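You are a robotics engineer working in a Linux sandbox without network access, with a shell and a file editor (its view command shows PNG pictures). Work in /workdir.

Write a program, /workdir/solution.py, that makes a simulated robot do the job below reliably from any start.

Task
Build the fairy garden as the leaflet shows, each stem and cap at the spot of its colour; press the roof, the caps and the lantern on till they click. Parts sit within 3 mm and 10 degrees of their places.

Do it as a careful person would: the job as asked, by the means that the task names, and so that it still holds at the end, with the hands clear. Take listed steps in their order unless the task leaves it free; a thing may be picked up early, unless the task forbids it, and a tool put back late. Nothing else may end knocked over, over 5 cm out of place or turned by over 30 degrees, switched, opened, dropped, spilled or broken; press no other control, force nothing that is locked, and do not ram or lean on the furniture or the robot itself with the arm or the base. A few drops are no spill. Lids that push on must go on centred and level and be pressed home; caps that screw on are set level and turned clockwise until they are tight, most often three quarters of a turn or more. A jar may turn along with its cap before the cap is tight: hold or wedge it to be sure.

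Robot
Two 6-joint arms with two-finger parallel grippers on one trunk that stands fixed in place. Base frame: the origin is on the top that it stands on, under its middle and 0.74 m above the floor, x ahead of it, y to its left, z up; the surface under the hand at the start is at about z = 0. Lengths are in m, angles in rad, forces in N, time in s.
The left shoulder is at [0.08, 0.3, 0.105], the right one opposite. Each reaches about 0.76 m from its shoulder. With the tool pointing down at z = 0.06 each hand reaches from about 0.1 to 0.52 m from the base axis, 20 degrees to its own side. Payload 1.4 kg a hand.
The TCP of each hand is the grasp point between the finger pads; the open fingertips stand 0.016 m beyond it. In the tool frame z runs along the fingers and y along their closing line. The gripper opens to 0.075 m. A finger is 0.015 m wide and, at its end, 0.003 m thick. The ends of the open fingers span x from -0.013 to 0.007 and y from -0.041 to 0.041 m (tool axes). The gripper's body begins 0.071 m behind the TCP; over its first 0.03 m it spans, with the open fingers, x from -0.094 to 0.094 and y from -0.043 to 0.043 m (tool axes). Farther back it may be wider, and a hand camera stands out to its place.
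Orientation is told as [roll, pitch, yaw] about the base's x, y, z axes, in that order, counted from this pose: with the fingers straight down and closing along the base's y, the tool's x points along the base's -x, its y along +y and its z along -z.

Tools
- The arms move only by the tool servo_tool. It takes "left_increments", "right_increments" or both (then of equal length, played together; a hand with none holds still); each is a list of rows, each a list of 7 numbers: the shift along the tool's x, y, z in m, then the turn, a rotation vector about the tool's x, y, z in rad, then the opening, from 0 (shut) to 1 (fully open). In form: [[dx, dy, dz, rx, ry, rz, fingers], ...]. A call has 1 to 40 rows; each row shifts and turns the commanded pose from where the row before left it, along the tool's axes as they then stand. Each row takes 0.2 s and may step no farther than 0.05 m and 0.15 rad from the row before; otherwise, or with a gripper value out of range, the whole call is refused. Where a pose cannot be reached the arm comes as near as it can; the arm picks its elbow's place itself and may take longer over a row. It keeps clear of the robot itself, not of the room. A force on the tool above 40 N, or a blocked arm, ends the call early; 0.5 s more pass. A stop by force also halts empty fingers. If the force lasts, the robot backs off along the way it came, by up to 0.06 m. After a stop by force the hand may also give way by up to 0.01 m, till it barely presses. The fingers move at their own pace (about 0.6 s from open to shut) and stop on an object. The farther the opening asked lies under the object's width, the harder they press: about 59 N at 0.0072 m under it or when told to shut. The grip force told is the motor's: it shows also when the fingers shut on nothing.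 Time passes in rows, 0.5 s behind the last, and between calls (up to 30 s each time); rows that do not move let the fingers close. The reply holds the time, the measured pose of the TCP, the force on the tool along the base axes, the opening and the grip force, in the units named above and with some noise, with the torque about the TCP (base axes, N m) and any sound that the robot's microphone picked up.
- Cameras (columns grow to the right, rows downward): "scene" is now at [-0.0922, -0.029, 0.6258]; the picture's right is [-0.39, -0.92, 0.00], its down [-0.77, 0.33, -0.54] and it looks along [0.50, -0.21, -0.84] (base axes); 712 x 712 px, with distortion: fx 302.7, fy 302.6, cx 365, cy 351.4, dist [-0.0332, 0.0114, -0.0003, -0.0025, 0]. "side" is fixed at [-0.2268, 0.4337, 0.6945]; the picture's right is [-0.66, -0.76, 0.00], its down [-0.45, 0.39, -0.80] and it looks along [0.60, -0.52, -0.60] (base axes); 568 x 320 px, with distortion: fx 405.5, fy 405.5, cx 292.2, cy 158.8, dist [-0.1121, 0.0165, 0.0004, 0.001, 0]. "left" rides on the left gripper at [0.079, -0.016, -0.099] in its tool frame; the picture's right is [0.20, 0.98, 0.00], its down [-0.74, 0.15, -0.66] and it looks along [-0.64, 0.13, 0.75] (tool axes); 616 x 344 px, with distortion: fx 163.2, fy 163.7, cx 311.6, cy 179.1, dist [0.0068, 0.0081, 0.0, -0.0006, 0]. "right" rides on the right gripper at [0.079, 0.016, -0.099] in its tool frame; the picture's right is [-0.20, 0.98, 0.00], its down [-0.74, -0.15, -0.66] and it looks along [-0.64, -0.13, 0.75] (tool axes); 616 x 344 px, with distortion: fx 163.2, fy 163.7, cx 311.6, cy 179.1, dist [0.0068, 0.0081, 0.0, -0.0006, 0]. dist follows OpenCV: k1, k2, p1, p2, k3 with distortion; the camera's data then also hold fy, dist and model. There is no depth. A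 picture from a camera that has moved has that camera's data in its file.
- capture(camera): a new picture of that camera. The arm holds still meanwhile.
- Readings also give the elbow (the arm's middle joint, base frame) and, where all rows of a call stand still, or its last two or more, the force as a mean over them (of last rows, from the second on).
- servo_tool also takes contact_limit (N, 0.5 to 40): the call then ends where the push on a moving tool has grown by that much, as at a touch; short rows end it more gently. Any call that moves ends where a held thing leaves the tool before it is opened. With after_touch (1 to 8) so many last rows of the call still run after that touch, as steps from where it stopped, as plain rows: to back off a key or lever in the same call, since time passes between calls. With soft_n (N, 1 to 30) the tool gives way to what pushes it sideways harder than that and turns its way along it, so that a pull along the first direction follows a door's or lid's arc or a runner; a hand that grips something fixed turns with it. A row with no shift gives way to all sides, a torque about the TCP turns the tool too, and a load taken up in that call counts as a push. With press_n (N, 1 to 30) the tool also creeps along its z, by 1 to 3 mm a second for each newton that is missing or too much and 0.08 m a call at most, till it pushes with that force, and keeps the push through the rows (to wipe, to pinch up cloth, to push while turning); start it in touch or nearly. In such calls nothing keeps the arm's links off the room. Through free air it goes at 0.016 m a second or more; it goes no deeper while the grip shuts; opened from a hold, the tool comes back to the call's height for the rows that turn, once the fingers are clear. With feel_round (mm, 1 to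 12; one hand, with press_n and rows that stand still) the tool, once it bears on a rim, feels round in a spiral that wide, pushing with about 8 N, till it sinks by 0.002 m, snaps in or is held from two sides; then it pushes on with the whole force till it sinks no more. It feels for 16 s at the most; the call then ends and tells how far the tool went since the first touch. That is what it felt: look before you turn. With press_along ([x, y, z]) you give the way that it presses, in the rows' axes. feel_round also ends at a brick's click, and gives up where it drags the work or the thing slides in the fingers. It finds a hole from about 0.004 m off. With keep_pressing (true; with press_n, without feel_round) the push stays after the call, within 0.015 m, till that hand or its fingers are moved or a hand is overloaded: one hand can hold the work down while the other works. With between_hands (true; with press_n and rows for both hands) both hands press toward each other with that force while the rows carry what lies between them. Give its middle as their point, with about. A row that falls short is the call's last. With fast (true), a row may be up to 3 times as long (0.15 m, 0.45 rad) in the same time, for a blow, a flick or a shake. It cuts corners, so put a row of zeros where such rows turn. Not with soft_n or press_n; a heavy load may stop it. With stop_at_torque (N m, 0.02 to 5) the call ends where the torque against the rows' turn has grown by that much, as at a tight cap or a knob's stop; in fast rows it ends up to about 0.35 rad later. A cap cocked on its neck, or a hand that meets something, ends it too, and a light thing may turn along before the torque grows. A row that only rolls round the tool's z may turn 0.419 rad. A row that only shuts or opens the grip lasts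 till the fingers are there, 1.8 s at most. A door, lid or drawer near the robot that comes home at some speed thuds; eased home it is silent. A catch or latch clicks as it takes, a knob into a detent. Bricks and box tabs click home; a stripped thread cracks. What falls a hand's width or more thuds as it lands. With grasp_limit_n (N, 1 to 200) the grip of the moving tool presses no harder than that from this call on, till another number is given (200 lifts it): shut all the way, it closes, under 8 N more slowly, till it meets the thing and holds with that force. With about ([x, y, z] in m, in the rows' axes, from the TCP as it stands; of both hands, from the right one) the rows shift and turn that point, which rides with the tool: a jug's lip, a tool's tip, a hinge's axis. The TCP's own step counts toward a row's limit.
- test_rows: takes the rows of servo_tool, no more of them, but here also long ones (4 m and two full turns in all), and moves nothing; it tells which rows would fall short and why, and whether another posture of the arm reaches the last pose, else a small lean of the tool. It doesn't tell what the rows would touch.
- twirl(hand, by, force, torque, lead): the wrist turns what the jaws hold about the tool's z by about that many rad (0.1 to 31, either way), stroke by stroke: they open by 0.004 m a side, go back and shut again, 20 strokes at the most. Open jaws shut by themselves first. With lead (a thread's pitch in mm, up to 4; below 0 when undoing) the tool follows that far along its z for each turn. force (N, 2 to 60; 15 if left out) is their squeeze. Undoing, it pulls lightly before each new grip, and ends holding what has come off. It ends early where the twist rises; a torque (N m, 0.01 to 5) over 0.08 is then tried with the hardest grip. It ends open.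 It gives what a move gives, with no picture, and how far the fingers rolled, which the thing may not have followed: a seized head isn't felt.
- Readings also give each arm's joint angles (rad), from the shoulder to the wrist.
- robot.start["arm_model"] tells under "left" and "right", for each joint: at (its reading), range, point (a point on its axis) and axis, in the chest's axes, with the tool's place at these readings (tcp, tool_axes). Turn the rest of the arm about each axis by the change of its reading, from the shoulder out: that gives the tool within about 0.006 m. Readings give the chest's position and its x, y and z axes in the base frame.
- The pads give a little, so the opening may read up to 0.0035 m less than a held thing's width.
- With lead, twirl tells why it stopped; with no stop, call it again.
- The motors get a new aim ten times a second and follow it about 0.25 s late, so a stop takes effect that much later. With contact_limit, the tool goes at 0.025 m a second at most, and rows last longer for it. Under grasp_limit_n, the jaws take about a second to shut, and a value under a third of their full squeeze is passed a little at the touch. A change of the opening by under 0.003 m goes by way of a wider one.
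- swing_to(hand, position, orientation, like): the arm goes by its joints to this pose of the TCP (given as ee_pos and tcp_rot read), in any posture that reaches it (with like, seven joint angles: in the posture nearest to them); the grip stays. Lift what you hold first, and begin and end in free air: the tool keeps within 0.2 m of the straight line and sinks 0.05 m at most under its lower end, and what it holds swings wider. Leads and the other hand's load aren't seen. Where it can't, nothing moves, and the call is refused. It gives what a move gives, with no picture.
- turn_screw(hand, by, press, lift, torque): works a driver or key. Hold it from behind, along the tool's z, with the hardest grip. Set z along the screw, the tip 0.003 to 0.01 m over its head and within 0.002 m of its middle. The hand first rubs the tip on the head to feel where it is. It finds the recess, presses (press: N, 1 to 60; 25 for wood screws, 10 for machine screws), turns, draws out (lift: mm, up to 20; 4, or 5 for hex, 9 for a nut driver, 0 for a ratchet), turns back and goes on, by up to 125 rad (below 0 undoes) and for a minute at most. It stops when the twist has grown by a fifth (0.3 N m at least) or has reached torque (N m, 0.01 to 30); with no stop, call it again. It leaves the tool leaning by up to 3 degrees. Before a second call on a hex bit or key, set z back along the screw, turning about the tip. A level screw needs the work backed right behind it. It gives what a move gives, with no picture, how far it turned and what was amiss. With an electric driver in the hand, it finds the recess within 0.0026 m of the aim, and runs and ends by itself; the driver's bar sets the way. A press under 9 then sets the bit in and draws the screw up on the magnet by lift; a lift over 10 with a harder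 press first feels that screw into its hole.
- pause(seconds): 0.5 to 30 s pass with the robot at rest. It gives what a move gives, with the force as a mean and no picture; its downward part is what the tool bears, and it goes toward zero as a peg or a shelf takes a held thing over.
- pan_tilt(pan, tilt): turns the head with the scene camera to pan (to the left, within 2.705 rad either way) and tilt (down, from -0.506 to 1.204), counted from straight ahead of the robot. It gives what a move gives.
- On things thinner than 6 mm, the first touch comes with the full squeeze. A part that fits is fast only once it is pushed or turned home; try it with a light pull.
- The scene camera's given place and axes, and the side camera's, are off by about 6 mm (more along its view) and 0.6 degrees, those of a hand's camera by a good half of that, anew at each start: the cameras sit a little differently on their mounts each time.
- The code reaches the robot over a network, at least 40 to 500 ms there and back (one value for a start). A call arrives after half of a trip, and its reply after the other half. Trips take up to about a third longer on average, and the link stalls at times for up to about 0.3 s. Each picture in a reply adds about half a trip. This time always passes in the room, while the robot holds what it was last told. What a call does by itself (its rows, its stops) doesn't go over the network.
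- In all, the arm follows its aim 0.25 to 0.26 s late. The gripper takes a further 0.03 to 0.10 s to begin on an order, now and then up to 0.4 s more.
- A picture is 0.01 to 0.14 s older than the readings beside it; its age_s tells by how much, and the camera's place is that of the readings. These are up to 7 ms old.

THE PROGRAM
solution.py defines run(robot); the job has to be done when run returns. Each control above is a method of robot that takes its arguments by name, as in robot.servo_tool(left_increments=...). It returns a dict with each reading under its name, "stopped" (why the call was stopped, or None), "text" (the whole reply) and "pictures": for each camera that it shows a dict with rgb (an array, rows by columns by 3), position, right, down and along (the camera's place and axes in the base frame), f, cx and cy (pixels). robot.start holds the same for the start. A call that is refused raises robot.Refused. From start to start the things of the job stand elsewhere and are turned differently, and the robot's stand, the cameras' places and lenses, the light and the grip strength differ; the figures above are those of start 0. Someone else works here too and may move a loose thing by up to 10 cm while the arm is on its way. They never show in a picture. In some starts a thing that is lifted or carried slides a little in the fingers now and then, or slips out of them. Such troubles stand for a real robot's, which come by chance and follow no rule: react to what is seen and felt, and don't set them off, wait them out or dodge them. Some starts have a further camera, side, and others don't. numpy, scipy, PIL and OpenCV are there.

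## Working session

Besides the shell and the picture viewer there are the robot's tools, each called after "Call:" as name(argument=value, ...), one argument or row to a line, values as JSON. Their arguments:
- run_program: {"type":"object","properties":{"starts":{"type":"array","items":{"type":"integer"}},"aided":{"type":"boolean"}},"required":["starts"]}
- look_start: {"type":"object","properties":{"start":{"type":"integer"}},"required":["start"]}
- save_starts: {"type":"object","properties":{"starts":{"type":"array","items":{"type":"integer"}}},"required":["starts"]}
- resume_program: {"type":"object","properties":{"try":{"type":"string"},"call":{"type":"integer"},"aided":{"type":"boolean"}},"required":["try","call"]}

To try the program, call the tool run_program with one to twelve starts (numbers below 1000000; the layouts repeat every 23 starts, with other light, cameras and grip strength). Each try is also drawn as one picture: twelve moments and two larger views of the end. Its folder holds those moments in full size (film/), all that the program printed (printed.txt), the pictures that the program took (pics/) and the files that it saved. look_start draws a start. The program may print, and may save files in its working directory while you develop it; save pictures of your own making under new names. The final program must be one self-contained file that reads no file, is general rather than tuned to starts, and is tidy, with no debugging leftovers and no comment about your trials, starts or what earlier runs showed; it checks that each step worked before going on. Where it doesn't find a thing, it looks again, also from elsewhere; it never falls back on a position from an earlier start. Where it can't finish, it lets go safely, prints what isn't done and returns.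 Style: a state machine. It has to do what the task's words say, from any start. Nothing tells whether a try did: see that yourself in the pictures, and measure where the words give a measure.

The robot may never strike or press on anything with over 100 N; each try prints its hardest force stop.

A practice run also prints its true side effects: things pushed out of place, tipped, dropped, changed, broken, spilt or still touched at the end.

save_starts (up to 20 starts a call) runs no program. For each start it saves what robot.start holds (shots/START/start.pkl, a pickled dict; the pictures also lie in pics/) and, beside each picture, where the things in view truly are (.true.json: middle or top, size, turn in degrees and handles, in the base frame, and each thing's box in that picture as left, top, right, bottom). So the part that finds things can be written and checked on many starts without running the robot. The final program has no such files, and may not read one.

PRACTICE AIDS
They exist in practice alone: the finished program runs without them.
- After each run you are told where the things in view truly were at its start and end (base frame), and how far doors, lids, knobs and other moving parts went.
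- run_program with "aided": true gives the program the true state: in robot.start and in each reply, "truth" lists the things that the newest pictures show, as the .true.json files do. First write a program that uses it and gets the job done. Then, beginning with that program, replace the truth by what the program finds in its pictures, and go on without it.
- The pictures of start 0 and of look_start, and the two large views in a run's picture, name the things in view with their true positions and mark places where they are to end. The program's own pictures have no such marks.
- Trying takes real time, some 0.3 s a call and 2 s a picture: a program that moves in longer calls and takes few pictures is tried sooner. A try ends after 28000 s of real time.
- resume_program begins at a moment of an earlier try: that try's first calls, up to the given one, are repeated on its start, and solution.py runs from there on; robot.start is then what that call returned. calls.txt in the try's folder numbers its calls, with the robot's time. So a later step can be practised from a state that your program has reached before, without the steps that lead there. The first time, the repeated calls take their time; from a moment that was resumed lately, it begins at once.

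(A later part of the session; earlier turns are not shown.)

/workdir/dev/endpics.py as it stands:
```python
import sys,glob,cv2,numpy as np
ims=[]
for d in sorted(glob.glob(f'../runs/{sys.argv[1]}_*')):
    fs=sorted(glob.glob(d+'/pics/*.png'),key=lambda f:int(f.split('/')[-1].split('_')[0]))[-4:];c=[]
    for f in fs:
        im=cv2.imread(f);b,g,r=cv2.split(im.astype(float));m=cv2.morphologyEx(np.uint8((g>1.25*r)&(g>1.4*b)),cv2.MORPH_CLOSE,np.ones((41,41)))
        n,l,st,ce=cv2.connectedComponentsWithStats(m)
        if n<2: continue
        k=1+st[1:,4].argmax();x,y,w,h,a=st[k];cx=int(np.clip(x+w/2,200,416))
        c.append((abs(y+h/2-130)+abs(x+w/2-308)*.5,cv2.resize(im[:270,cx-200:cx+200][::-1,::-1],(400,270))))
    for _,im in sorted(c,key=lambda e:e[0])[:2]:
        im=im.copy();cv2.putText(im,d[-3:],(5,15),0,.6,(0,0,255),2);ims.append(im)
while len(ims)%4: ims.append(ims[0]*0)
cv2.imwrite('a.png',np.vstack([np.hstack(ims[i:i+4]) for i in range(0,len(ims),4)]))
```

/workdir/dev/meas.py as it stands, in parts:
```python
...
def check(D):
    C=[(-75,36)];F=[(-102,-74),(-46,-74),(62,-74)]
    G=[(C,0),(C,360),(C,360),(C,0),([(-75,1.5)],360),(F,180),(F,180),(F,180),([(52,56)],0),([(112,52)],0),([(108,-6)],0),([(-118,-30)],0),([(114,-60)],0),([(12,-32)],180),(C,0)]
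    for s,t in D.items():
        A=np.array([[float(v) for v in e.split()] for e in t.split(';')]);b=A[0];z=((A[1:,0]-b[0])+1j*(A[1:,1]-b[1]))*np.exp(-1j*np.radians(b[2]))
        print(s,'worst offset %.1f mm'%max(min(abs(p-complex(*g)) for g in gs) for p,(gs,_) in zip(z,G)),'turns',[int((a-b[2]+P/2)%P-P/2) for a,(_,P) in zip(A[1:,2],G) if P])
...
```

```bash
cd /workdir && for r in 035 036 037; do for d in $(ls -d runs/${r}_* | sed -n '1p;$p'); do stat -c '%y %n' $d/solution.py $d/film.png; done; done; ls runs/037_start264/pics | head -5; ls runs/037_start264/film | head; df -h /workdir | tail -1
```

```text
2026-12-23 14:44:39.032303993 +0000 runs/035_start232/solution.py
1970-01-01 00:00:00.000000000 +0000 runs/035_start232/film.png
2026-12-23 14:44:02.010804873 +0000 runs/035_start250/solution.py
1970-01-01 00:00:00.000000000 +0000 runs/035_start250/film.png
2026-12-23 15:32:49.253691749 +0000 runs/036_start252/solution.py
1970-01-01 00:00:00.000000000 +0000 runs/036_start252/film.png
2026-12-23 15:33:30.266901274 +0000 runs/036_start263/solution.py
1970-01-01 00:00:00.000000000 +0000 runs/036_start263/film.png
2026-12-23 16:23:02.929400997 +0000 runs/037_start264/solution.py
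1970-01-01 00:00:00.000000000 +0000 runs/037_start264/film.png
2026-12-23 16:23:04.234492250 +0000 runs/037_start274/solution.py
1970-01-01 00:00:00.000000000 +0000 runs/037_start274/film.png
000_left.json
000_left.png
000_right.json
000_right.png
000_scene.json
00_0s.png
01_38s.png
02_68s.png
03_120s.png
04_172s.png
05_241s.png
06_334s.png
07_460s.png
08_599s.png
09_737s.png
/dev/vda        252G   15G   67G  18% /
```

Call:
run_program(
  starts=[275,276,277,278,279,280,281,282,283,284],
)

```text
start 275: the program ran to its end; ended at 1150 s after 711 calls; force stops 0; side effects: none; picture: runs/038_start275/film.png
truly, at the start (base frame, m): garden base middle [0.271, -0.294, 0.015], turned -96.0 degrees; electric tea light middle [0.123, -0.134, 0.017], turned -98.0 degrees; lower storey middle [0.301, -0.078, 0.023], turned -81.0 degrees; upper storey middle [0.39, -0.09, 0.019], turned -82.0 degrees; chimney pot middle [0.433, -0.173, 0.01], turned -73.0 degrees; cottage door middle [0.226, 0.008, 0.025], turned -80.0 degrees; picket fence middle [0.265, 0.015, 0.021], turned -80.0 degrees; picket fence middle [0.305, 0.022, 0.021], turned -80.0 degrees; picket fence middle [0.344, 0.029, 0.021], turned -80.0 degrees; tall stem middle [0.372, -0.496, 0.03], turned -111.0 degrees; medium stem middle [0.384, -0.57, 0.023], turned -73.0 degrees; short stem middle [0.508, -0.557, 0.016], turned -83.0 degrees; lamp post middle [0.429, -0.455, 0.033], turned -59.0 degrees; tree stump middle [0.563, -0.532, 0.01], turned -100.0 degrees; little bridge middle [0.157, -0.563, 0.016], turned -110.0 degrees; cottage roof middle [0.493, 0.02, 0.032], turned -105.0 degrees
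truly, at the end (base frame, m): garden base middle [0.271, -0.294, 0.015], turned -96.0 degrees; electric tea light middle [0.315, -0.224, 0.037], turned -134.0 degrees; lower storey middle [0.314, -0.223, 0.043], turned -97.0 degrees; upper storey middle [0.314, -0.223, 0.078], turned -96.0 degrees; chimney pot middle [0.314, -0.223, 0.156], turned -51.0 degrees; cottage door middle [0.281, -0.219, 0.033], turned -96.0 degrees; picket fence middle [0.208, -0.185, 0.029], turned -97.0 degrees; picket fence middle [0.201, -0.24, 0.029], turned -96.0 degrees; picket fence middle [0.19, -0.347, 0.029], turned 84.0 degrees; tall stem middle [0.321, -0.351, 0.05], turned -101.0 degrees; medium stem middle [0.31, -0.411, 0.043], turned -52.0 degrees; short stem middle [0.253, -0.401, 0.036], turned -90.0 degrees; lamp post middle [0.253, -0.173, 0.053], turned 115.0 degrees; tree stump middle [0.199, -0.401, 0.03], turned -167.0 degrees; little bridge middle [0.237, -0.303, 0.029], turned 83.0 degrees; cottage roof middle [0.314, -0.223, 0.122], turned -127.0 degrees
blue cap: not gripped
the garden is built

start 276: the program ran to its end; ended at 987 s after 643 calls; force stops 0; side effects: none; picture: runs/038_start276/film.png
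truly, at the start (base frame, m): garden base middle [0.327, -0.189, 0.015], turned -78.0 degrees; electric tea light middle [0.139, -0.073, 0.017], turned -102.0 degrees; lower storey middle [0.286, 0.013, 0.023], turned -90.0 degrees; upper storey middle [0.38, 0.015, 0.019], turned -90.0 degrees; chimney pot middle [0.44, 0.014, 0.01], turned -62.0 degrees; cottage door middle [0.213, 0.12, 0.025], turned -99.0 degrees; picket fence middle [0.253, 0.113, 0.021], turned -99.0 degrees; picket fence middle [0.292, 0.107, 0.021], turned -99.0 degrees; picket fence middle [0.332, 0.101, 0.021], turned -99.0 degrees; tall stem middle [0.38, -0.407, 0.03], turned -107.0 degrees; medium stem middle [0.406, -0.474, 0.023], turned -66.0 degrees; short stem middle [0.419, -0.525, 0.016], turned -106.0 degrees; lamp post middle [0.428, -0.388, 0.033], turned -85.0 degrees; tree stump middle [0.489, -0.52, 0.01], turned -89.0 degrees; little bridge middle [0.151, -0.373, 0.016], turned -98.0 degrees; cottage roof middle [0.462, 0.111, 0.032], turned -76.0 degrees
truly, at the end (base frame, m): garden base middle [0.327, -0.189, 0.015], turned -78.0 degrees; electric tea light middle [0.346, -0.109, 0.037], turned -134.0 degrees; lower storey middle [0.347, -0.109, 0.043], turned -78.0 degrees; upper storey middle [0.346, -0.109, 0.078], turned -77.0 degrees; chimney pot middle [0.346, -0.109, 0.156], turned -48.0 degrees; cottage door middle [0.313, -0.116, 0.033], turned -78.0 degrees; picket fence middle [0.267, -0.265, 0.029], turned 101.0 degrees; picket fence middle [0.245, -0.16, 0.029], turned -78.0 degrees; picket fence middle [0.233, -0.105, 0.029], turned -78.0 degrees; tall stem middle [0.392, -0.229, 0.05], turned -81.0 degrees; medium stem middle [0.4, -0.289,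 0.043], turned -40.0 degrees; short stem middle [0.343, -0.296, 0.036], turned -77.0 degrees; lamp post middle [0.273, -0.08, 0.053], turned 46.0 degrees; tree stump middle [0.291, -0.313, 0.03], turned -78.0 degrees; little bridge middle [0.298, -0.208, 0.029], turned -79.0 degrees; cottage roof middle [0.346, -0.109, 0.122], turned -93.0 degrees
the garden is built

start 277: the program ran to its end; ended at 1101 s after 707 calls; force stops 0; side effects: none; picture: runs/038_start277/film.png
truly, at the start (base frame, m): garden base middle [0.259, -0.284, 0.015], turned -91.0 degrees; electric tea light middle [0.182, -0.09, 0.017], turned -99.0 degrees; lower storey middle [0.28, -0.095, 0.023], turned -92.0 degrees; upper storey middle [0.361, -0.091, 0.019], turned -115.0 degrees; chimney pot middle [0.45, -0.098, 0.01], turned -93.0 degrees; cottage door middle [0.232, -0.001, 0.025], turned -81.0 degrees; picket fence middle [0.272, 0.005, 0.021], turned -81.0 degrees; picket fence middle [0.311, 0.011, 0.021], turned -81.0 degrees; picket fence middle [0.351, 0.017, 0.021], turned -81.0 degrees; tall stem middle [0.37, -0.489, 0.03], turned -127.0 degrees; medium stem middle [0.403, -0.535, 0.023], turned -95.0 degrees; short stem middle [0.362, -0.637, 0.016], turned -128.0 degrees; lamp post middle [0.423, -0.384, 0.033], turned -59.0 degrees; tree stump middle [0.497, -0.555, 0.01], turned -98.0 degrees; little bridge middle [0.109, -0.478, 0.016], turned -95.0 degrees; cottage roof middle [0.431, 0.023, 0.032], turned -96.0 degrees
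truly, at the end (base frame, m): garden base middle [0.259, -0.284, 0.015], turned -91.0 degrees; electric tea light middle [0.297, -0.21, 0.037], turned -130.0 degrees; lower storey middle [0.298, -0.21, 0.043], turned -89.0 degrees; upper storey middle [0.297, -0.21, 0.078], turned -89.0 degrees; chimney pot middle [0.297, -0.21, 0.156], turned -104.0 degrees; cottage door middle [0.263, -0.209, 0.033], turned -94.0 degrees; picket fence middle [0.183, -0.343, 0.029], turned 89.0 degrees; picket fence middle [0.187, -0.18, 0.029], turned -91.0 degrees; picket fence middle [0.186, -0.236, 0.029], turned -91.0 degrees; tall stem middle [0.314, -0.337, 0.05], turned -99.0 degrees; medium stem middle [0.308, -0.397, 0.043], turned -83.0 degrees; short stem middle [0.25, -0.391, 0.036], turned -84.0 degrees; lamp post middle [0.232, -0.165, 0.053], turned 59.0 degrees; tree stump middle [0.196, -0.396, 0.03], turned -131.0 degrees; little bridge middle [0.227, -0.295, 0.029], turned -91.0 degrees; cottage roof middle [0.297, -0.21, 0.122], turned -124.0 degrees
the garden is built

start 278: the program ran to its end; ended at 1076 s after 647 calls; force stops 0; side effects: none; picture: runs/038_start278/film.png
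truly, at the start (base frame, m): garden base middle [0.293, -0.344, 0.015], turned -86.0 degrees; electric tea light middle [0.208, -0.131, 0.017], turned -113.0 degrees; lower storey middle [0.287, -0.139, 0.023], turned -84.0 degrees; upper storey middle [0.391, -0.146, 0.019], turned -98.0 degrees; chimney pot middle [0.392, -0.056, 0.01], turned -92.0 degrees; cottage door middle [0.227, -0.044, 0.025], turned -94.0 degrees; picket fence middle [0.267, -0.046, 0.021], turned -94.0 degrees; picket fence middle [0.307, -0.049, 0.021], turned -94.0 degrees; picket fence middle [0.347, -0.051, 0.021], turned -94.0 degrees; tall stem middle [0.44, -0.43, 0.03], turned -64.0 degrees; medium stem middle [0.44, -0.495, 0.023], turned -98.0 degrees; short stem middle [0.393, -0.588, 0.016], turned -87.0 degrees; lamp post middle [0.501, -0.558, 0.033], turned -114.0 degrees; tree stump middle [0.477, -0.692, 0.01], turned -127.0 degrees; little bridge middle [0.129, -0.518, 0.016], turned -68.0 degrees; cottage roof middle [0.471, -0.027, 0.032], turned -89.0 degrees
truly, at the end (base frame, m): garden base middle [0.293, -0.344, 0.015], turned -86.0 degrees; electric tea light middle [0.324, -0.266, 0.037], turned -169.0 degrees; lower storey middle [0.324, -0.267, 0.043], turned -86.0 degrees; upper storey middle [0.324, -0.267, 0.078], turned -86.0 degrees; chimney pot middle [0.324, -0.267, 0.156], turned -109.0 degrees; cottage door middle [0.29, -0.269, 0.033], turned -86.0 degrees; picket fence middle [0.212, -0.247, 0.029], turned -86.0 degrees; picket fence middle [0.223, -0.411, 0.029], turned 94.0 degrees; picket fence middle [0.216, -0.303, 0.029], turned 94.0 degrees; tall stem middle [0.353, -0.392, 0.05], turned -59.0 degrees; medium stem middle [0.353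, -0.452, 0.043], turned -95.0 degrees; short stem middle [0.294, -0.452, 0.036], turned -66.0 degrees; lamp post middle [0.255, -0.228, 0.053], turned -94.0 degrees; tree stump middle [0.241, -0.462, 0.03], turned -108.0 degrees; little bridge middle [0.262, -0.358, 0.029], turned -86.0 degrees; cottage roof middle [0.324, -0.267, 0.122], turned -116.0 degrees
the garden is built

start 279: the program ran to its end; ended at 1308 s after 829 calls; force stops 0; side effects: none; picture: runs/038_start279/film.png
truly, at the start (base frame, m): garden base middle [0.307, -0.083, 0.015], turned -83.0 degrees; electric tea light middle [0.138, -0.017, 0.017], turned -118.0 degrees; lower storey middle [0.275, 0.122, 0.023], turned -88.0 degrees; upper storey middle [0.348, 0.14, 0.019], turned -91.0 degrees; chimney pot middle [0.474, 0.13, 0.01], turned -90.0 degrees; cottage door middle [0.161, 0.206, 0.025], turned -91.0 degrees; picket fence middle [0.201, 0.206, 0.021], turned -91.0 degrees; picket fence middle [0.241, 0.205, 0.021], turned -91.0 degrees; picket fence middle [0.281, 0.204, 0.021], turned -91.0 degrees; tall stem middle [0.463, -0.198, 0.03], turned -64.0 degrees; medium stem middle [0.315, -0.386, 0.023], turned -117.0 degrees; short stem middle [0.367, -0.431, 0.016], turned -81.0 degrees; lamp post middle [0.363, -0.347, 0.033], turned -126.0 degrees; tree stump middle [0.441, -0.422, 0.01], turned -64.0 degrees; little bridge middle [0.144, -0.355, 0.016], turned -115.0 degrees; cottage roof middle [0.545, 0.181, 0.032], turned -85.0 degrees
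truly, at the end (base frame, m): garden base middle [0.307, -0.083, 0.015], turned -83.0 degrees; electric tea light middle [0.333, -0.004, 0.037], turned -66.0 degrees; lower storey middle [0.334, -0.004, 0.043], turned -84.0 degrees; upper storey middle [0.333, -0.004, 0.078], turned -83.0 degrees; chimney pot middle [0.334, -0.004, 0.156], turned -127.0 degrees; cottage door middle [0.299, -0.008, 0.033], turned -83.0 degrees; picket fence middle [0.222, 0.009, 0.029], turned -82.0 degrees; picket fence middle [0.228, -0.047, 0.029], turned -82.0 degrees; picket fence middle [0.241, -0.155, 0.029], turned -83.0 degrees; tall stem middle [0.369, -0.128, 0.05], turned -58.0 degrees; medium stem middle [0.373, -0.188, 0.043], turned -80.0 degrees; short stem middle [0.315, -0.191, 0.036], turned -31.0 degrees; lamp post middle [0.263, 0.03, 0.053], turned 0.0 degrees; tree stump middle [0.262, -0.204, 0.03], turned -57.0 degrees; little bridge middle [0.277, -0.099, 0.029], turned 97.0 degrees; cottage roof middle [0.333, -0.004, 0.122], turned -125.0 degrees
the garden is built

start 280: the program ran to its end; ended at 1127 s after 718 calls; force stops 0; side effects: none; picture: runs/038_start280/film.png
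truly, at the start (base frame, m): garden base middle [0.347, -0.288, 0.015], turned -91.0 degrees; electric tea light middle [0.101, -0.147, 0.017], turned -118.0 degrees; lower storey middle [0.31, -0.101, 0.023], turned -89.0 degrees; upper storey middle [0.4, -0.097, 0.019], turned -79.0 degrees; chimney pot middle [0.457, -0.077, 0.01], turned -92.0 degrees; cottage door middle [0.205, 0.01, 0.025], turned -94.0 degrees; picket fence middle [0.244, 0.007, 0.021], turned -94.0 degrees; picket fence middle [0.284, 0.004, 0.021], turned -94.0 degrees; picket fence middle [0.324, 0.001, 0.021], turned -94.0 degrees; tall stem middle [0.265, -0.485, 0.03], turned -53.0 degrees; medium stem middle [0.362, -0.527, 0.023], turned -108.0 degrees; short stem middle [0.315, -0.577, 0.016], turned -114.0 degrees; lamp post middle [0.448, -0.492, 0.033], turned -107.0 degrees; tree stump middle [0.572, -0.584, 0.01], turned -122.0 degrees; little bridge middle [0.172, -0.522, 0.016], turned -77.0 degrees; cottage roof middle [0.436, 0.023, 0.032], turned -79.0 degrees
truly, at the end (base frame, m): garden base middle [0.347, -0.288, 0.015], turned -91.0 degrees; electric tea light middle [0.385, -0.214, 0.037], turned -149.0 degrees; lower storey middle [0.384, -0.213, 0.043], turned -90.0 degrees; upper storey middle [0.384, -0.214, 0.078], turned -90.0 degrees; chimney pot middle [0.384, -0.214, 0.156], turned -105.0 degrees; cottage door middle [0.35, -0.213, 0.033], turned -91.0 degrees; picket fence middle [0.274, -0.241, 0.029], turned -91.0 degrees; picket fence middle [0.275, -0.185, 0.029], turned -91.0 degrees; picket fence middle [0.272, -0.348, 0.029], turned 89.0 degrees; tall stem middle [0.402, -0.341, 0.05], turned -25.0 degrees; medium stem middle [0.397,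 -0.401, 0.043], turned -93.0 degrees; short stem middle [0.339, -0.396, 0.036], turned -85.0 degrees; lamp post middle [0.319, -0.17, 0.053], turned -64.0 degrees; tree stump middle [0.285, -0.401, 0.03], turned -108.0 degrees; little bridge middle [0.315, -0.299, 0.029], turned 89.0 degrees; cottage roof middle [0.384, -0.214, 0.122], turned -111.0 degrees
purple cap: not gripped
the garden is built

start 281: the program ran to its end; ended at 1107 s after 651 calls; force stops 0; side effects: none; picture: runs/038_start281/film.png
truly, at the start (base frame, m): garden base middle [0.346, -0.195, 0.015], turned -79.0 degrees; electric tea light middle [0.181, -0.082, 0.017], turned -85.0 degrees; lower storey middle [0.31, 0.056, 0.023], turned -91.0 degrees; upper storey middle [0.397, 0.025, 0.019], turned -99.0 degrees; chimney pot middle [0.405, 0.089, 0.01], turned -72.0 degrees; cottage door middle [0.131, 0.114, 0.025], turned -90.0 degrees; picket fence middle [0.171, 0.114, 0.021], turned -90.0 degrees; picket fence middle [0.211, 0.114, 0.021], turned -90.0 degrees; picket fence middle [0.251, 0.114, 0.021], turned -90.0 degrees; tall stem middle [0.386, -0.388, 0.03], turned -116.0 degrees; medium stem middle [0.343, -0.455, 0.023], turned -123.0 degrees; short stem middle [0.356, -0.509, 0.016], turned -88.0 degrees; lamp post middle [0.45, -0.411, 0.033], turned -98.0 degrees; tree stump middle [0.429, -0.505, 0.01], turned -63.0 degrees; cottage roof middle [0.542, 0.088, 0.032], turned -72.0 degrees; toadstool cap middle [0.306, -0.396, 0.012], turned -83.0 degrees
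truly, at the end (base frame, m): garden base middle [0.346, -0.195, 0.015], turned -79.0 degrees; electric tea light middle [0.368, -0.114, 0.037], turned -120.0 degrees; lower storey middle [0.369, -0.115, 0.043], turned -77.0 degrees; upper storey middle [0.369, -0.115, 0.078], turned -76.0 degrees; chimney pot middle [0.369, -0.115, 0.156], turned -87.0 degrees; cottage door middle [0.334, -0.121, 0.033], turned -79.0 degrees; picket fence middle [0.255, -0.109, 0.029], turned -79.0 degrees; picket fence middle [0.265, -0.164, 0.029], turned -79.0 degrees; picket fence middle [0.285, -0.269, 0.029], turned 101.0 degrees; tall stem middle [0.411, -0.235, 0.05], turned -95.0 degrees; medium stem middle [0.418, -0.295, 0.043], turned -97.0 degrees; short stem middle [0.36, -0.302, 0.036], turned -108.0 degrees; lamp post middle [0.295, -0.085, 0.053], turned -12.0 degrees; tree stump middle [0.308, -0.318, 0.03], turned -52.0 degrees; little bridge middle [0.317, -0.212, 0.029], turned -79.0 degrees; cottage roof middle [0.369, -0.115, 0.122], turned -91.0 degrees
the garden is built

start 282: the program ran to its end; ended at 2147 s after 1058 calls; force stops 0; side effects: none; picture: runs/038_start282/film.png
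truly, at the start (base frame, m): garden base middle [0.288, -0.086, 0.015], turned -89.0 degrees; electric tea light middle [0.215, 0.094, 0.017], turned -98.0 degrees; lower storey middle [0.29, 0.115, 0.023], turned -56.0 degrees; upper storey middle [0.384, 0.108, 0.019], turned -109.0 degrees; chimney pot middle [0.43, 0.039, 0.01], turned -116.0 degrees; cottage door middle [0.196, 0.212, 0.025], turned -87.0 degrees; picket fence middle [0.236, 0.214, 0.021], turned -87.0 degrees; picket fence middle [0.276, 0.216, 0.021], turned -87.0 degrees; picket fence middle [0.316, 0.218, 0.021], turned -87.0 degrees; tall stem middle [0.433, -0.208, 0.03], turned -92.0 degrees; medium stem middle [0.401, -0.32, 0.023], turned -60.0 degrees; short stem middle [0.414, -0.453, 0.016], turned -95.0 degrees; lamp post middle [0.393, -0.271, 0.033], turned -64.0 degrees; tree stump middle [0.489, -0.432, 0.01], turned -54.0 degrees; little bridge middle [0.165, -0.355, 0.016], turned -65.0 degrees; cottage roof middle [0.442, 0.224, 0.032], turned -99.0 degrees
truly, at the end (base frame, m): garden base middle [0.288, -0.086, 0.015], turned -89.0 degrees; electric tea light middle [0.323, -0.011, 0.037], turned -67.0 degrees; lower storey middle [0.323, -0.011, 0.043], turned -90.0 degrees; upper storey middle [0.322, -0.01, 0.078], turned -88.0 degrees; chimney pot middle [0.322, -0.011, 0.156], turned -128.0 degrees; cottage door middle [0.289, -0.011, 0.033], turned -88.0 degrees; picket fence middle [0.214, -0.041, 0.029], turned -88.0 degrees; picket fence middle [0.213, 0.014, 0.029], turned -89.0 degrees; picket fence middle [0.381, 0.134, 0.003], turned -88.0 degrees; tall stem middle [0.345, -0.137, 0.05], turned -77.0 degrees; medium stem middle [0.342, -0.198,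 0.043], turned -43.0 degrees; short stem middle [0.284, -0.195, 0.036], turned 17.0 degrees; lamp post middle [0.256, 0.031, 0.053], turned 43.0 degrees; tree stump middle [0.23, -0.201, 0.03], turned -21.0 degrees; little bridge middle [0.257, -0.099, 0.029], turned -88.0 degrees; cottage roof middle [0.322, -0.01, 0.122], turned -142.0 degrees
lantern: not gripped
fence: it doesn't go in
fence: not gripped
fence: not gripped
fence: no way to grip it
fence: no way to grip it
fence: no way to grip it
fence: no way to grip it
fence: no way to grip it
not done: fence

start 283: the program ran to its end; ended at 1157 s after 696 calls; force stops 0; side effects: none; picture: runs/038_start283/film.png
truly, at the start (base frame, m): garden base middle [0.259, -0.336, 0.015], turned -93.0 degrees; electric tea light middle [0.152, -0.149, 0.017], turned -61.0 degrees; lower storey middle [0.288, -0.14, 0.023], turned -123.0 degrees; upper storey middle [0.452, -0.251, 0.019], turned -112.0 degrees; chimney pot middle [0.356, -0.15, 0.01], turned -93.0 degrees; cottage door middle [0.087, -0.059, 0.025], turned -71.0 degrees; picket fence middle [0.125, -0.046, 0.021], turned -71.0 degrees; picket fence middle [0.163, -0.033, 0.021], turned -71.0 degrees; picket fence middle [0.201, -0.02, 0.021], turned -71.0 degrees; tall stem middle [0.476, -0.473, 0.03], turned -80.0 degrees; medium stem middle [0.436, -0.487, 0.023], turned -96.0 degrees; short stem middle [0.465, -0.65, 0.016], turned -97.0 degrees; lamp post middle [0.481, -0.531, 0.033], turned -58.0 degrees; tree stump middle [0.445, -0.699, 0.01], turned -85.0 degrees; little bridge middle [0.33, -0.545, 0.016], turned -103.0 degrees; cottage roof middle [0.484, -0.025, 0.032], turned -86.0 degrees
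truly, at the end (base frame, m): garden base middle [0.259, -0.336, 0.015], turned -93.0 degrees; electric tea light middle [0.299, -0.264, 0.037], turned -91.0 degrees; lower storey middle [0.299, -0.263, 0.043], turned -92.0 degrees; upper storey middle [0.299, -0.263, 0.078], turned -91.0 degrees; chimney pot middle [0.299, -0.263, 0.156], turned -109.0 degrees; cottage door middle [0.264, -0.261, 0.033], turned -92.0 degrees; picket fence middle [0.189, -0.231, 0.029], turned 87.0 degrees; picket fence middle [0.182, -0.394, 0.029], turned 87.0 degrees; picket fence middle [0.187, -0.287, 0.029], turned -93.0 degrees; tall stem middle [0.312, -0.391, 0.05], turned -85.0 degrees; medium stem middle [0.306, -0.45, 0.043], turned -97.0 degrees; short stem middle [0.248, -0.444, 0.036], turned -84.0 degrees; lamp post middle [0.234, -0.217, 0.053], turned -179.0 degrees; tree stump middle [0.194, -0.448, 0.03], turned 110.0 degrees; little bridge middle [0.226, -0.347, 0.029], turned -93.0 degrees; cottage roof middle [0.299, -0.263, 0.122], turned -102.0 degrees
the garden is built

start 284: the program ran to its end; ended at 1049 s after 687 calls; force stops 0; side effects: none; picture: runs/038_start284/film.png
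truly, at the start (base frame, m): garden base middle [0.296, -0.247, 0.015], turned -84.0 degrees; electric tea light middle [0.08, -0.105, 0.017], turned -69.0 degrees; lower storey middle [0.239, -0.039, 0.023], turned -82.0 degrees; upper storey middle [0.316, 0.002, 0.019], turned -102.0 degrees; chimney pot middle [0.431, -0.028, 0.01], turned -110.0 degrees; cottage door middle [0.135, 0.047, 0.025], turned -90.0 degrees; picket fence middle [0.175, 0.047, 0.021], turned -90.0 degrees; picket fence middle [0.215, 0.047, 0.021], turned -90.0 degrees; picket fence middle [0.255, 0.047, 0.021], turned -90.0 degrees; tall stem middle [0.351, -0.432, 0.03], turned -68.0 degrees; medium stem middle [0.288, -0.438, 0.023], turned -79.0 degrees; short stem middle [0.327, -0.533, 0.016], turned -66.0 degrees; lamp post middle [0.409, -0.45, 0.033], turned -86.0 degrees; tree stump middle [0.413, -0.562, 0.01], turned -113.0 degrees; little bridge middle [0.066, -0.452, 0.016], turned -86.0 degrees; cottage roof middle [0.415, 0.057, 0.032], turned -76.0 degrees
truly, at the end (base frame, m): garden base middle [0.296, -0.247, 0.015], turned -84.0 degrees; electric tea light middle [0.324, -0.169, 0.037], turned -123.0 degrees; lower storey middle [0.325, -0.168, 0.043], turned -84.0 degrees; upper storey middle [0.325, -0.168, 0.078], turned -83.0 degrees; chimney pot middle [0.326, -0.168, 0.156], turned -119.0 degrees; cottage door middle [0.29, -0.172, 0.033], turned -84.0 degrees; picket fence middle [0.212, -0.154, 0.029], turned -84.0 degrees; picket fence middle [0.229, -0.317, 0.029], turned 96.0 degrees; picket fence middle [0.218, -0.21, 0.029], turned -84.0 degrees; tall stem middle [0.358, -0.293, 0.05], turned -45.0 degrees; medium stem middle [0.36, -0.353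, 0.043], turned -59.0 degrees; short stem middle [0.302, -0.355, 0.036], turned -60.0 degrees; lamp post middle [0.254, -0.133, 0.053], turned -36.0 degrees; tree stump middle [0.249, -0.367, 0.03], turned -138.0 degrees; little bridge middle [0.266, -0.262, 0.029], turned -84.0 degrees; cottage roof middle [0.325, -0.168, 0.122], turned -101.0 degrees
the garden is built
```

```bash
cd /workdir/dev && cat > meas38.py <<'E'
from meas import check
check({275:"271 -294 -96;315 -224 0;314 -223 -97;314 -223 -96;314 -223 0;281 -219 -96;208 -185 -97;201 -240 -96;190 -347 84;321 -351 0;310 -411 0;253 -401 0;253 -173 0;199 -401 0;237 -303 83;314 -223 0",
276:"327 -189 -78;346 -109 0;347 -109 -78;346 -109 -77;346 -109 0;313 -116 -78;267 -265 101;245 -160 -78;233 -105 -78;392 -229 0;400 -289 0;343 -296 0;273 -80 0;291 -313 0;298 -208 -79;346 -109 0",
277:"259 -284 -91;297 -210 0;298 -210 -89;297 -210 -89;297 -210 0;263 -209 -94;183 -343 89;187 -180 -91;186 -236 -91;314 -337 0;308 -397 0;250 -391 0;232 -165 0;196 -396 0;227 -295 -91;297 -210 0",
278:"293 -344 -86;324 -266 0;324 -267 -86;324 -267 -86;324 -267 0;290 -269 -86;212 -247 -86;223 -411 94;216 -303 94;353 -392 0;353 -452 0;294 -452 0;255 -228 0;241 -462 0;262 -358 -86;324 -267 0",
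279:"307 -83 -83;333 -4 0;334 -4 -84;333 -4 -83;334 -4 0;299 -8 -83;222 9 -82;228 -47 -82;241 -155 -83;369 -128 0;373 -188 0;315 -191 0;263 30 0;262 -204 0;277 -99 97;333 -4 0",
280:"347 -288 -91;385 -214 0;384 -213 -90;384 -214 -90;384 -214 0;350 -213 -91;274 -241 -91;275 -185 -91;272 -348 89;402 -341 0;397 -401 0;339 -396 0;319 -170 0;285 -401 0;315 -299 89;384 -214 0",
281:"346 -195 -79;368 -114 0;369 -115 -77;369 -115 -76;369 -115 0;334 -121 -79;255 -109 -79;265 -164 -79;285 -269 101;411 -235 0;418 -295 0;360 -302 0;295 -85 0;308 -318 0;317 -212 -79;369 -115 0",
282:"288 -86 -89;323 -11 0;323 -11 -90;322 -10 -88;322 -11 0;289 -11 -88;214 -41 -88;213 14 -89;381 134 -88;345 -137 0;342 -198 0;284 -195 0;256 31 0;230 -201 0;257 -99 -88;322 -10 0",
283:"259 -336 -93;299 -264 0;299 -263 -92;299 -263 -91;299 -263 0;264 -261 -92;189 -231 87;182 -394 87;187 -287 -93;312 -391 0;306 -450 0;248 -444 0;234 -217 0;194 -448 0;226 -347 -93;299 -263 0",
284:"296 -247 -84;324 -169 0;325 -168 -84;325 -168 -83;326 -168 0;290 -172 -84;212 -154 -84;229 -317 96;218 -210 -84;358 -293 0;360 -353 0;302 -355 0;254 -133 0;249 -367 0;266 -262 -84;325 -168 0"})
E
python3 meas38.py; python3 endpics.py 038; ls; ls ../src; wc -l ../src/*; cat ../build.sh
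```

```text
275 worst offset 1.3 mm turns [-1, 0, 0, -1, 0, 0, -1]
276 worst offset 1.7 mm turns [0, 1, 0, -1, 0, 0, -1]
277 worst offset 1.9 mm turns [2, 2, -3, 0, 0, 0, 0]
278 worst offset 0.7 mm turns [0, 0, 0, 0, 0, 0, 0]
279 worst offset 1.4 mm turns [-1, 0, 0, 1, 1, 0, 0]
280 worst offset 0.8 mm turns [1, 1, 0, 0, 0, 0, 0]
281 worst offset 2.0 mm turns [2, 3, 0, 0, 0, 0, 0]
282 worst offset 206.7 mm turns [-1, 1, 1, 1, 0, 1, 1]
283 worst offset 1.6 mm turns [1, 2, 1, 0, 0, 0, 0]
284 worst offset 2.1 mm turns [0, 1, 0, 0, 0, 0, 0]
__pycache__
a.png
allst.py
an11.py
an11b.py
ba.py
ba0.pkl
ba2.py
ba3.pkl
ba3.py
bench.py
bench2.py
bgeo.py
cal0.pkl
cal3.pkl
calls.py
drag.py
drop.py
endpics.py
fin.py
fing.py
fing2.py
flip.py
frame.pkl
ilc.py
job.py
kfit.py
kfit2.py
kfit3.py
kin.py
kit.json
kit0.py
lay
ld.py
leaf.py
leaf2.py
lean.py
lg.py
ls141.pkl
lv.pkl
m0.png
m1.png
m2.png
m3.png
meas.py
meas38.py
mk12.py
mkds.py
mont.py
mv.py
oracle.py
orb19.pkl
orb42.pkl
orb65.pkl
orbit.py
ov.py
pic.py
plot.py
prep.py
probe.py
prof.py
raw.py
rec.py
rp.py
sf2.py
sf3.py
shapefit.py
show.py
sn.py
sol.py
t1.py
t10.py
t100.py
t101.py
t102.py
t103.py
t104.py
t11.py
t12.py
t13.py
t14.py
t15.py
t16.py
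t17.py
t18.py
t19.py
t2.py
t20.py
t21.py
t22.py
t23.py
t24.py
t25.py
t26.py
t27.py
t28.py
t29.py
t3.py
t30.py
t31.py
t32.py
t33.py
t34.py
t35.py
t36.py
t37.py
t38.py
t39.py
t4.py
t40.py
t41.py
t42.py
t43.py
t44.py
t45.py
t46.py
t47.py
t48.py
t49.py
t5.py
t50.py
t51.py
t52.py
t53.py
t54.py
t55.py
t56.py
t57.py
t58.py
t59.py
t6.py
t60.py
t61.py
t62.py
t63.py
t64.py
t65.py
t66.py
t67.py
t68.pkl
t68.py
t69.py
t7.py
t70.py
t71.py
t72.py
t73.py
t74.py
t8.py
t80.py
t81.py
t82.py
t83.py
t84.py
t85.py
t86.py
t87.py
t88.py
t89.py
t9.py
t90.py
t91.py
t92.py
t93.py
t94.py
t95.py
t96.py
t97.py
t98.py
t99.py
t_cal.py
t_fit.py
t_hand.py
t_psf.py
t_reg.py
t_reg2.py
tab.py
tab.txt
tidy.py
tr.py
u.py
v1.py
00_head.py
10_board.py
20_chain.py
30_view.py
32_paints.py
34_shape.py
36_kit.py
38_parts.py
40_findboard.py
42_room.py
44_search.py
46_body.py
50_arm.py
55_grip.py
60_table.py
70_job.py
   102 ../src/00_head.py
    48 ../src/10_board.py
   130 ../src/20_chain.py
   143 ../src/30_view.py
    11 ../src/32_paints.py
   158 ../src/34_shape.py
   111 ../src/36_kit.py
   144 ../src/38_parts.py
    35 ../src/40_findboard.py
    75 ../src/42_room.py
    97 ../src/44_search.py
   117 ../src/46_body.py
   220 ../src/50_arm.py
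   151 ../src/55_grip.py
   310 ../src/60_table.py
   697 ../src/70_job.py
  2549 total
#!/bin/bash
# ./build.sh            -> final solution.py (lines ending in #dev are dropped);  ./build.sh tail.py -> with a development tail
cd /workdir; (cat src/*.py; echo; echo "def LOG(*a, **k): pass") > dev/sol.py
if [ $# = 0 ]; then cat src/*.py | grep -v '#dev$' > solution.py; else cp dev/sol.py solution.py; fi
for t in "$@"; do echo >> solution.py; cat dev/$t >> solution.py; done
```

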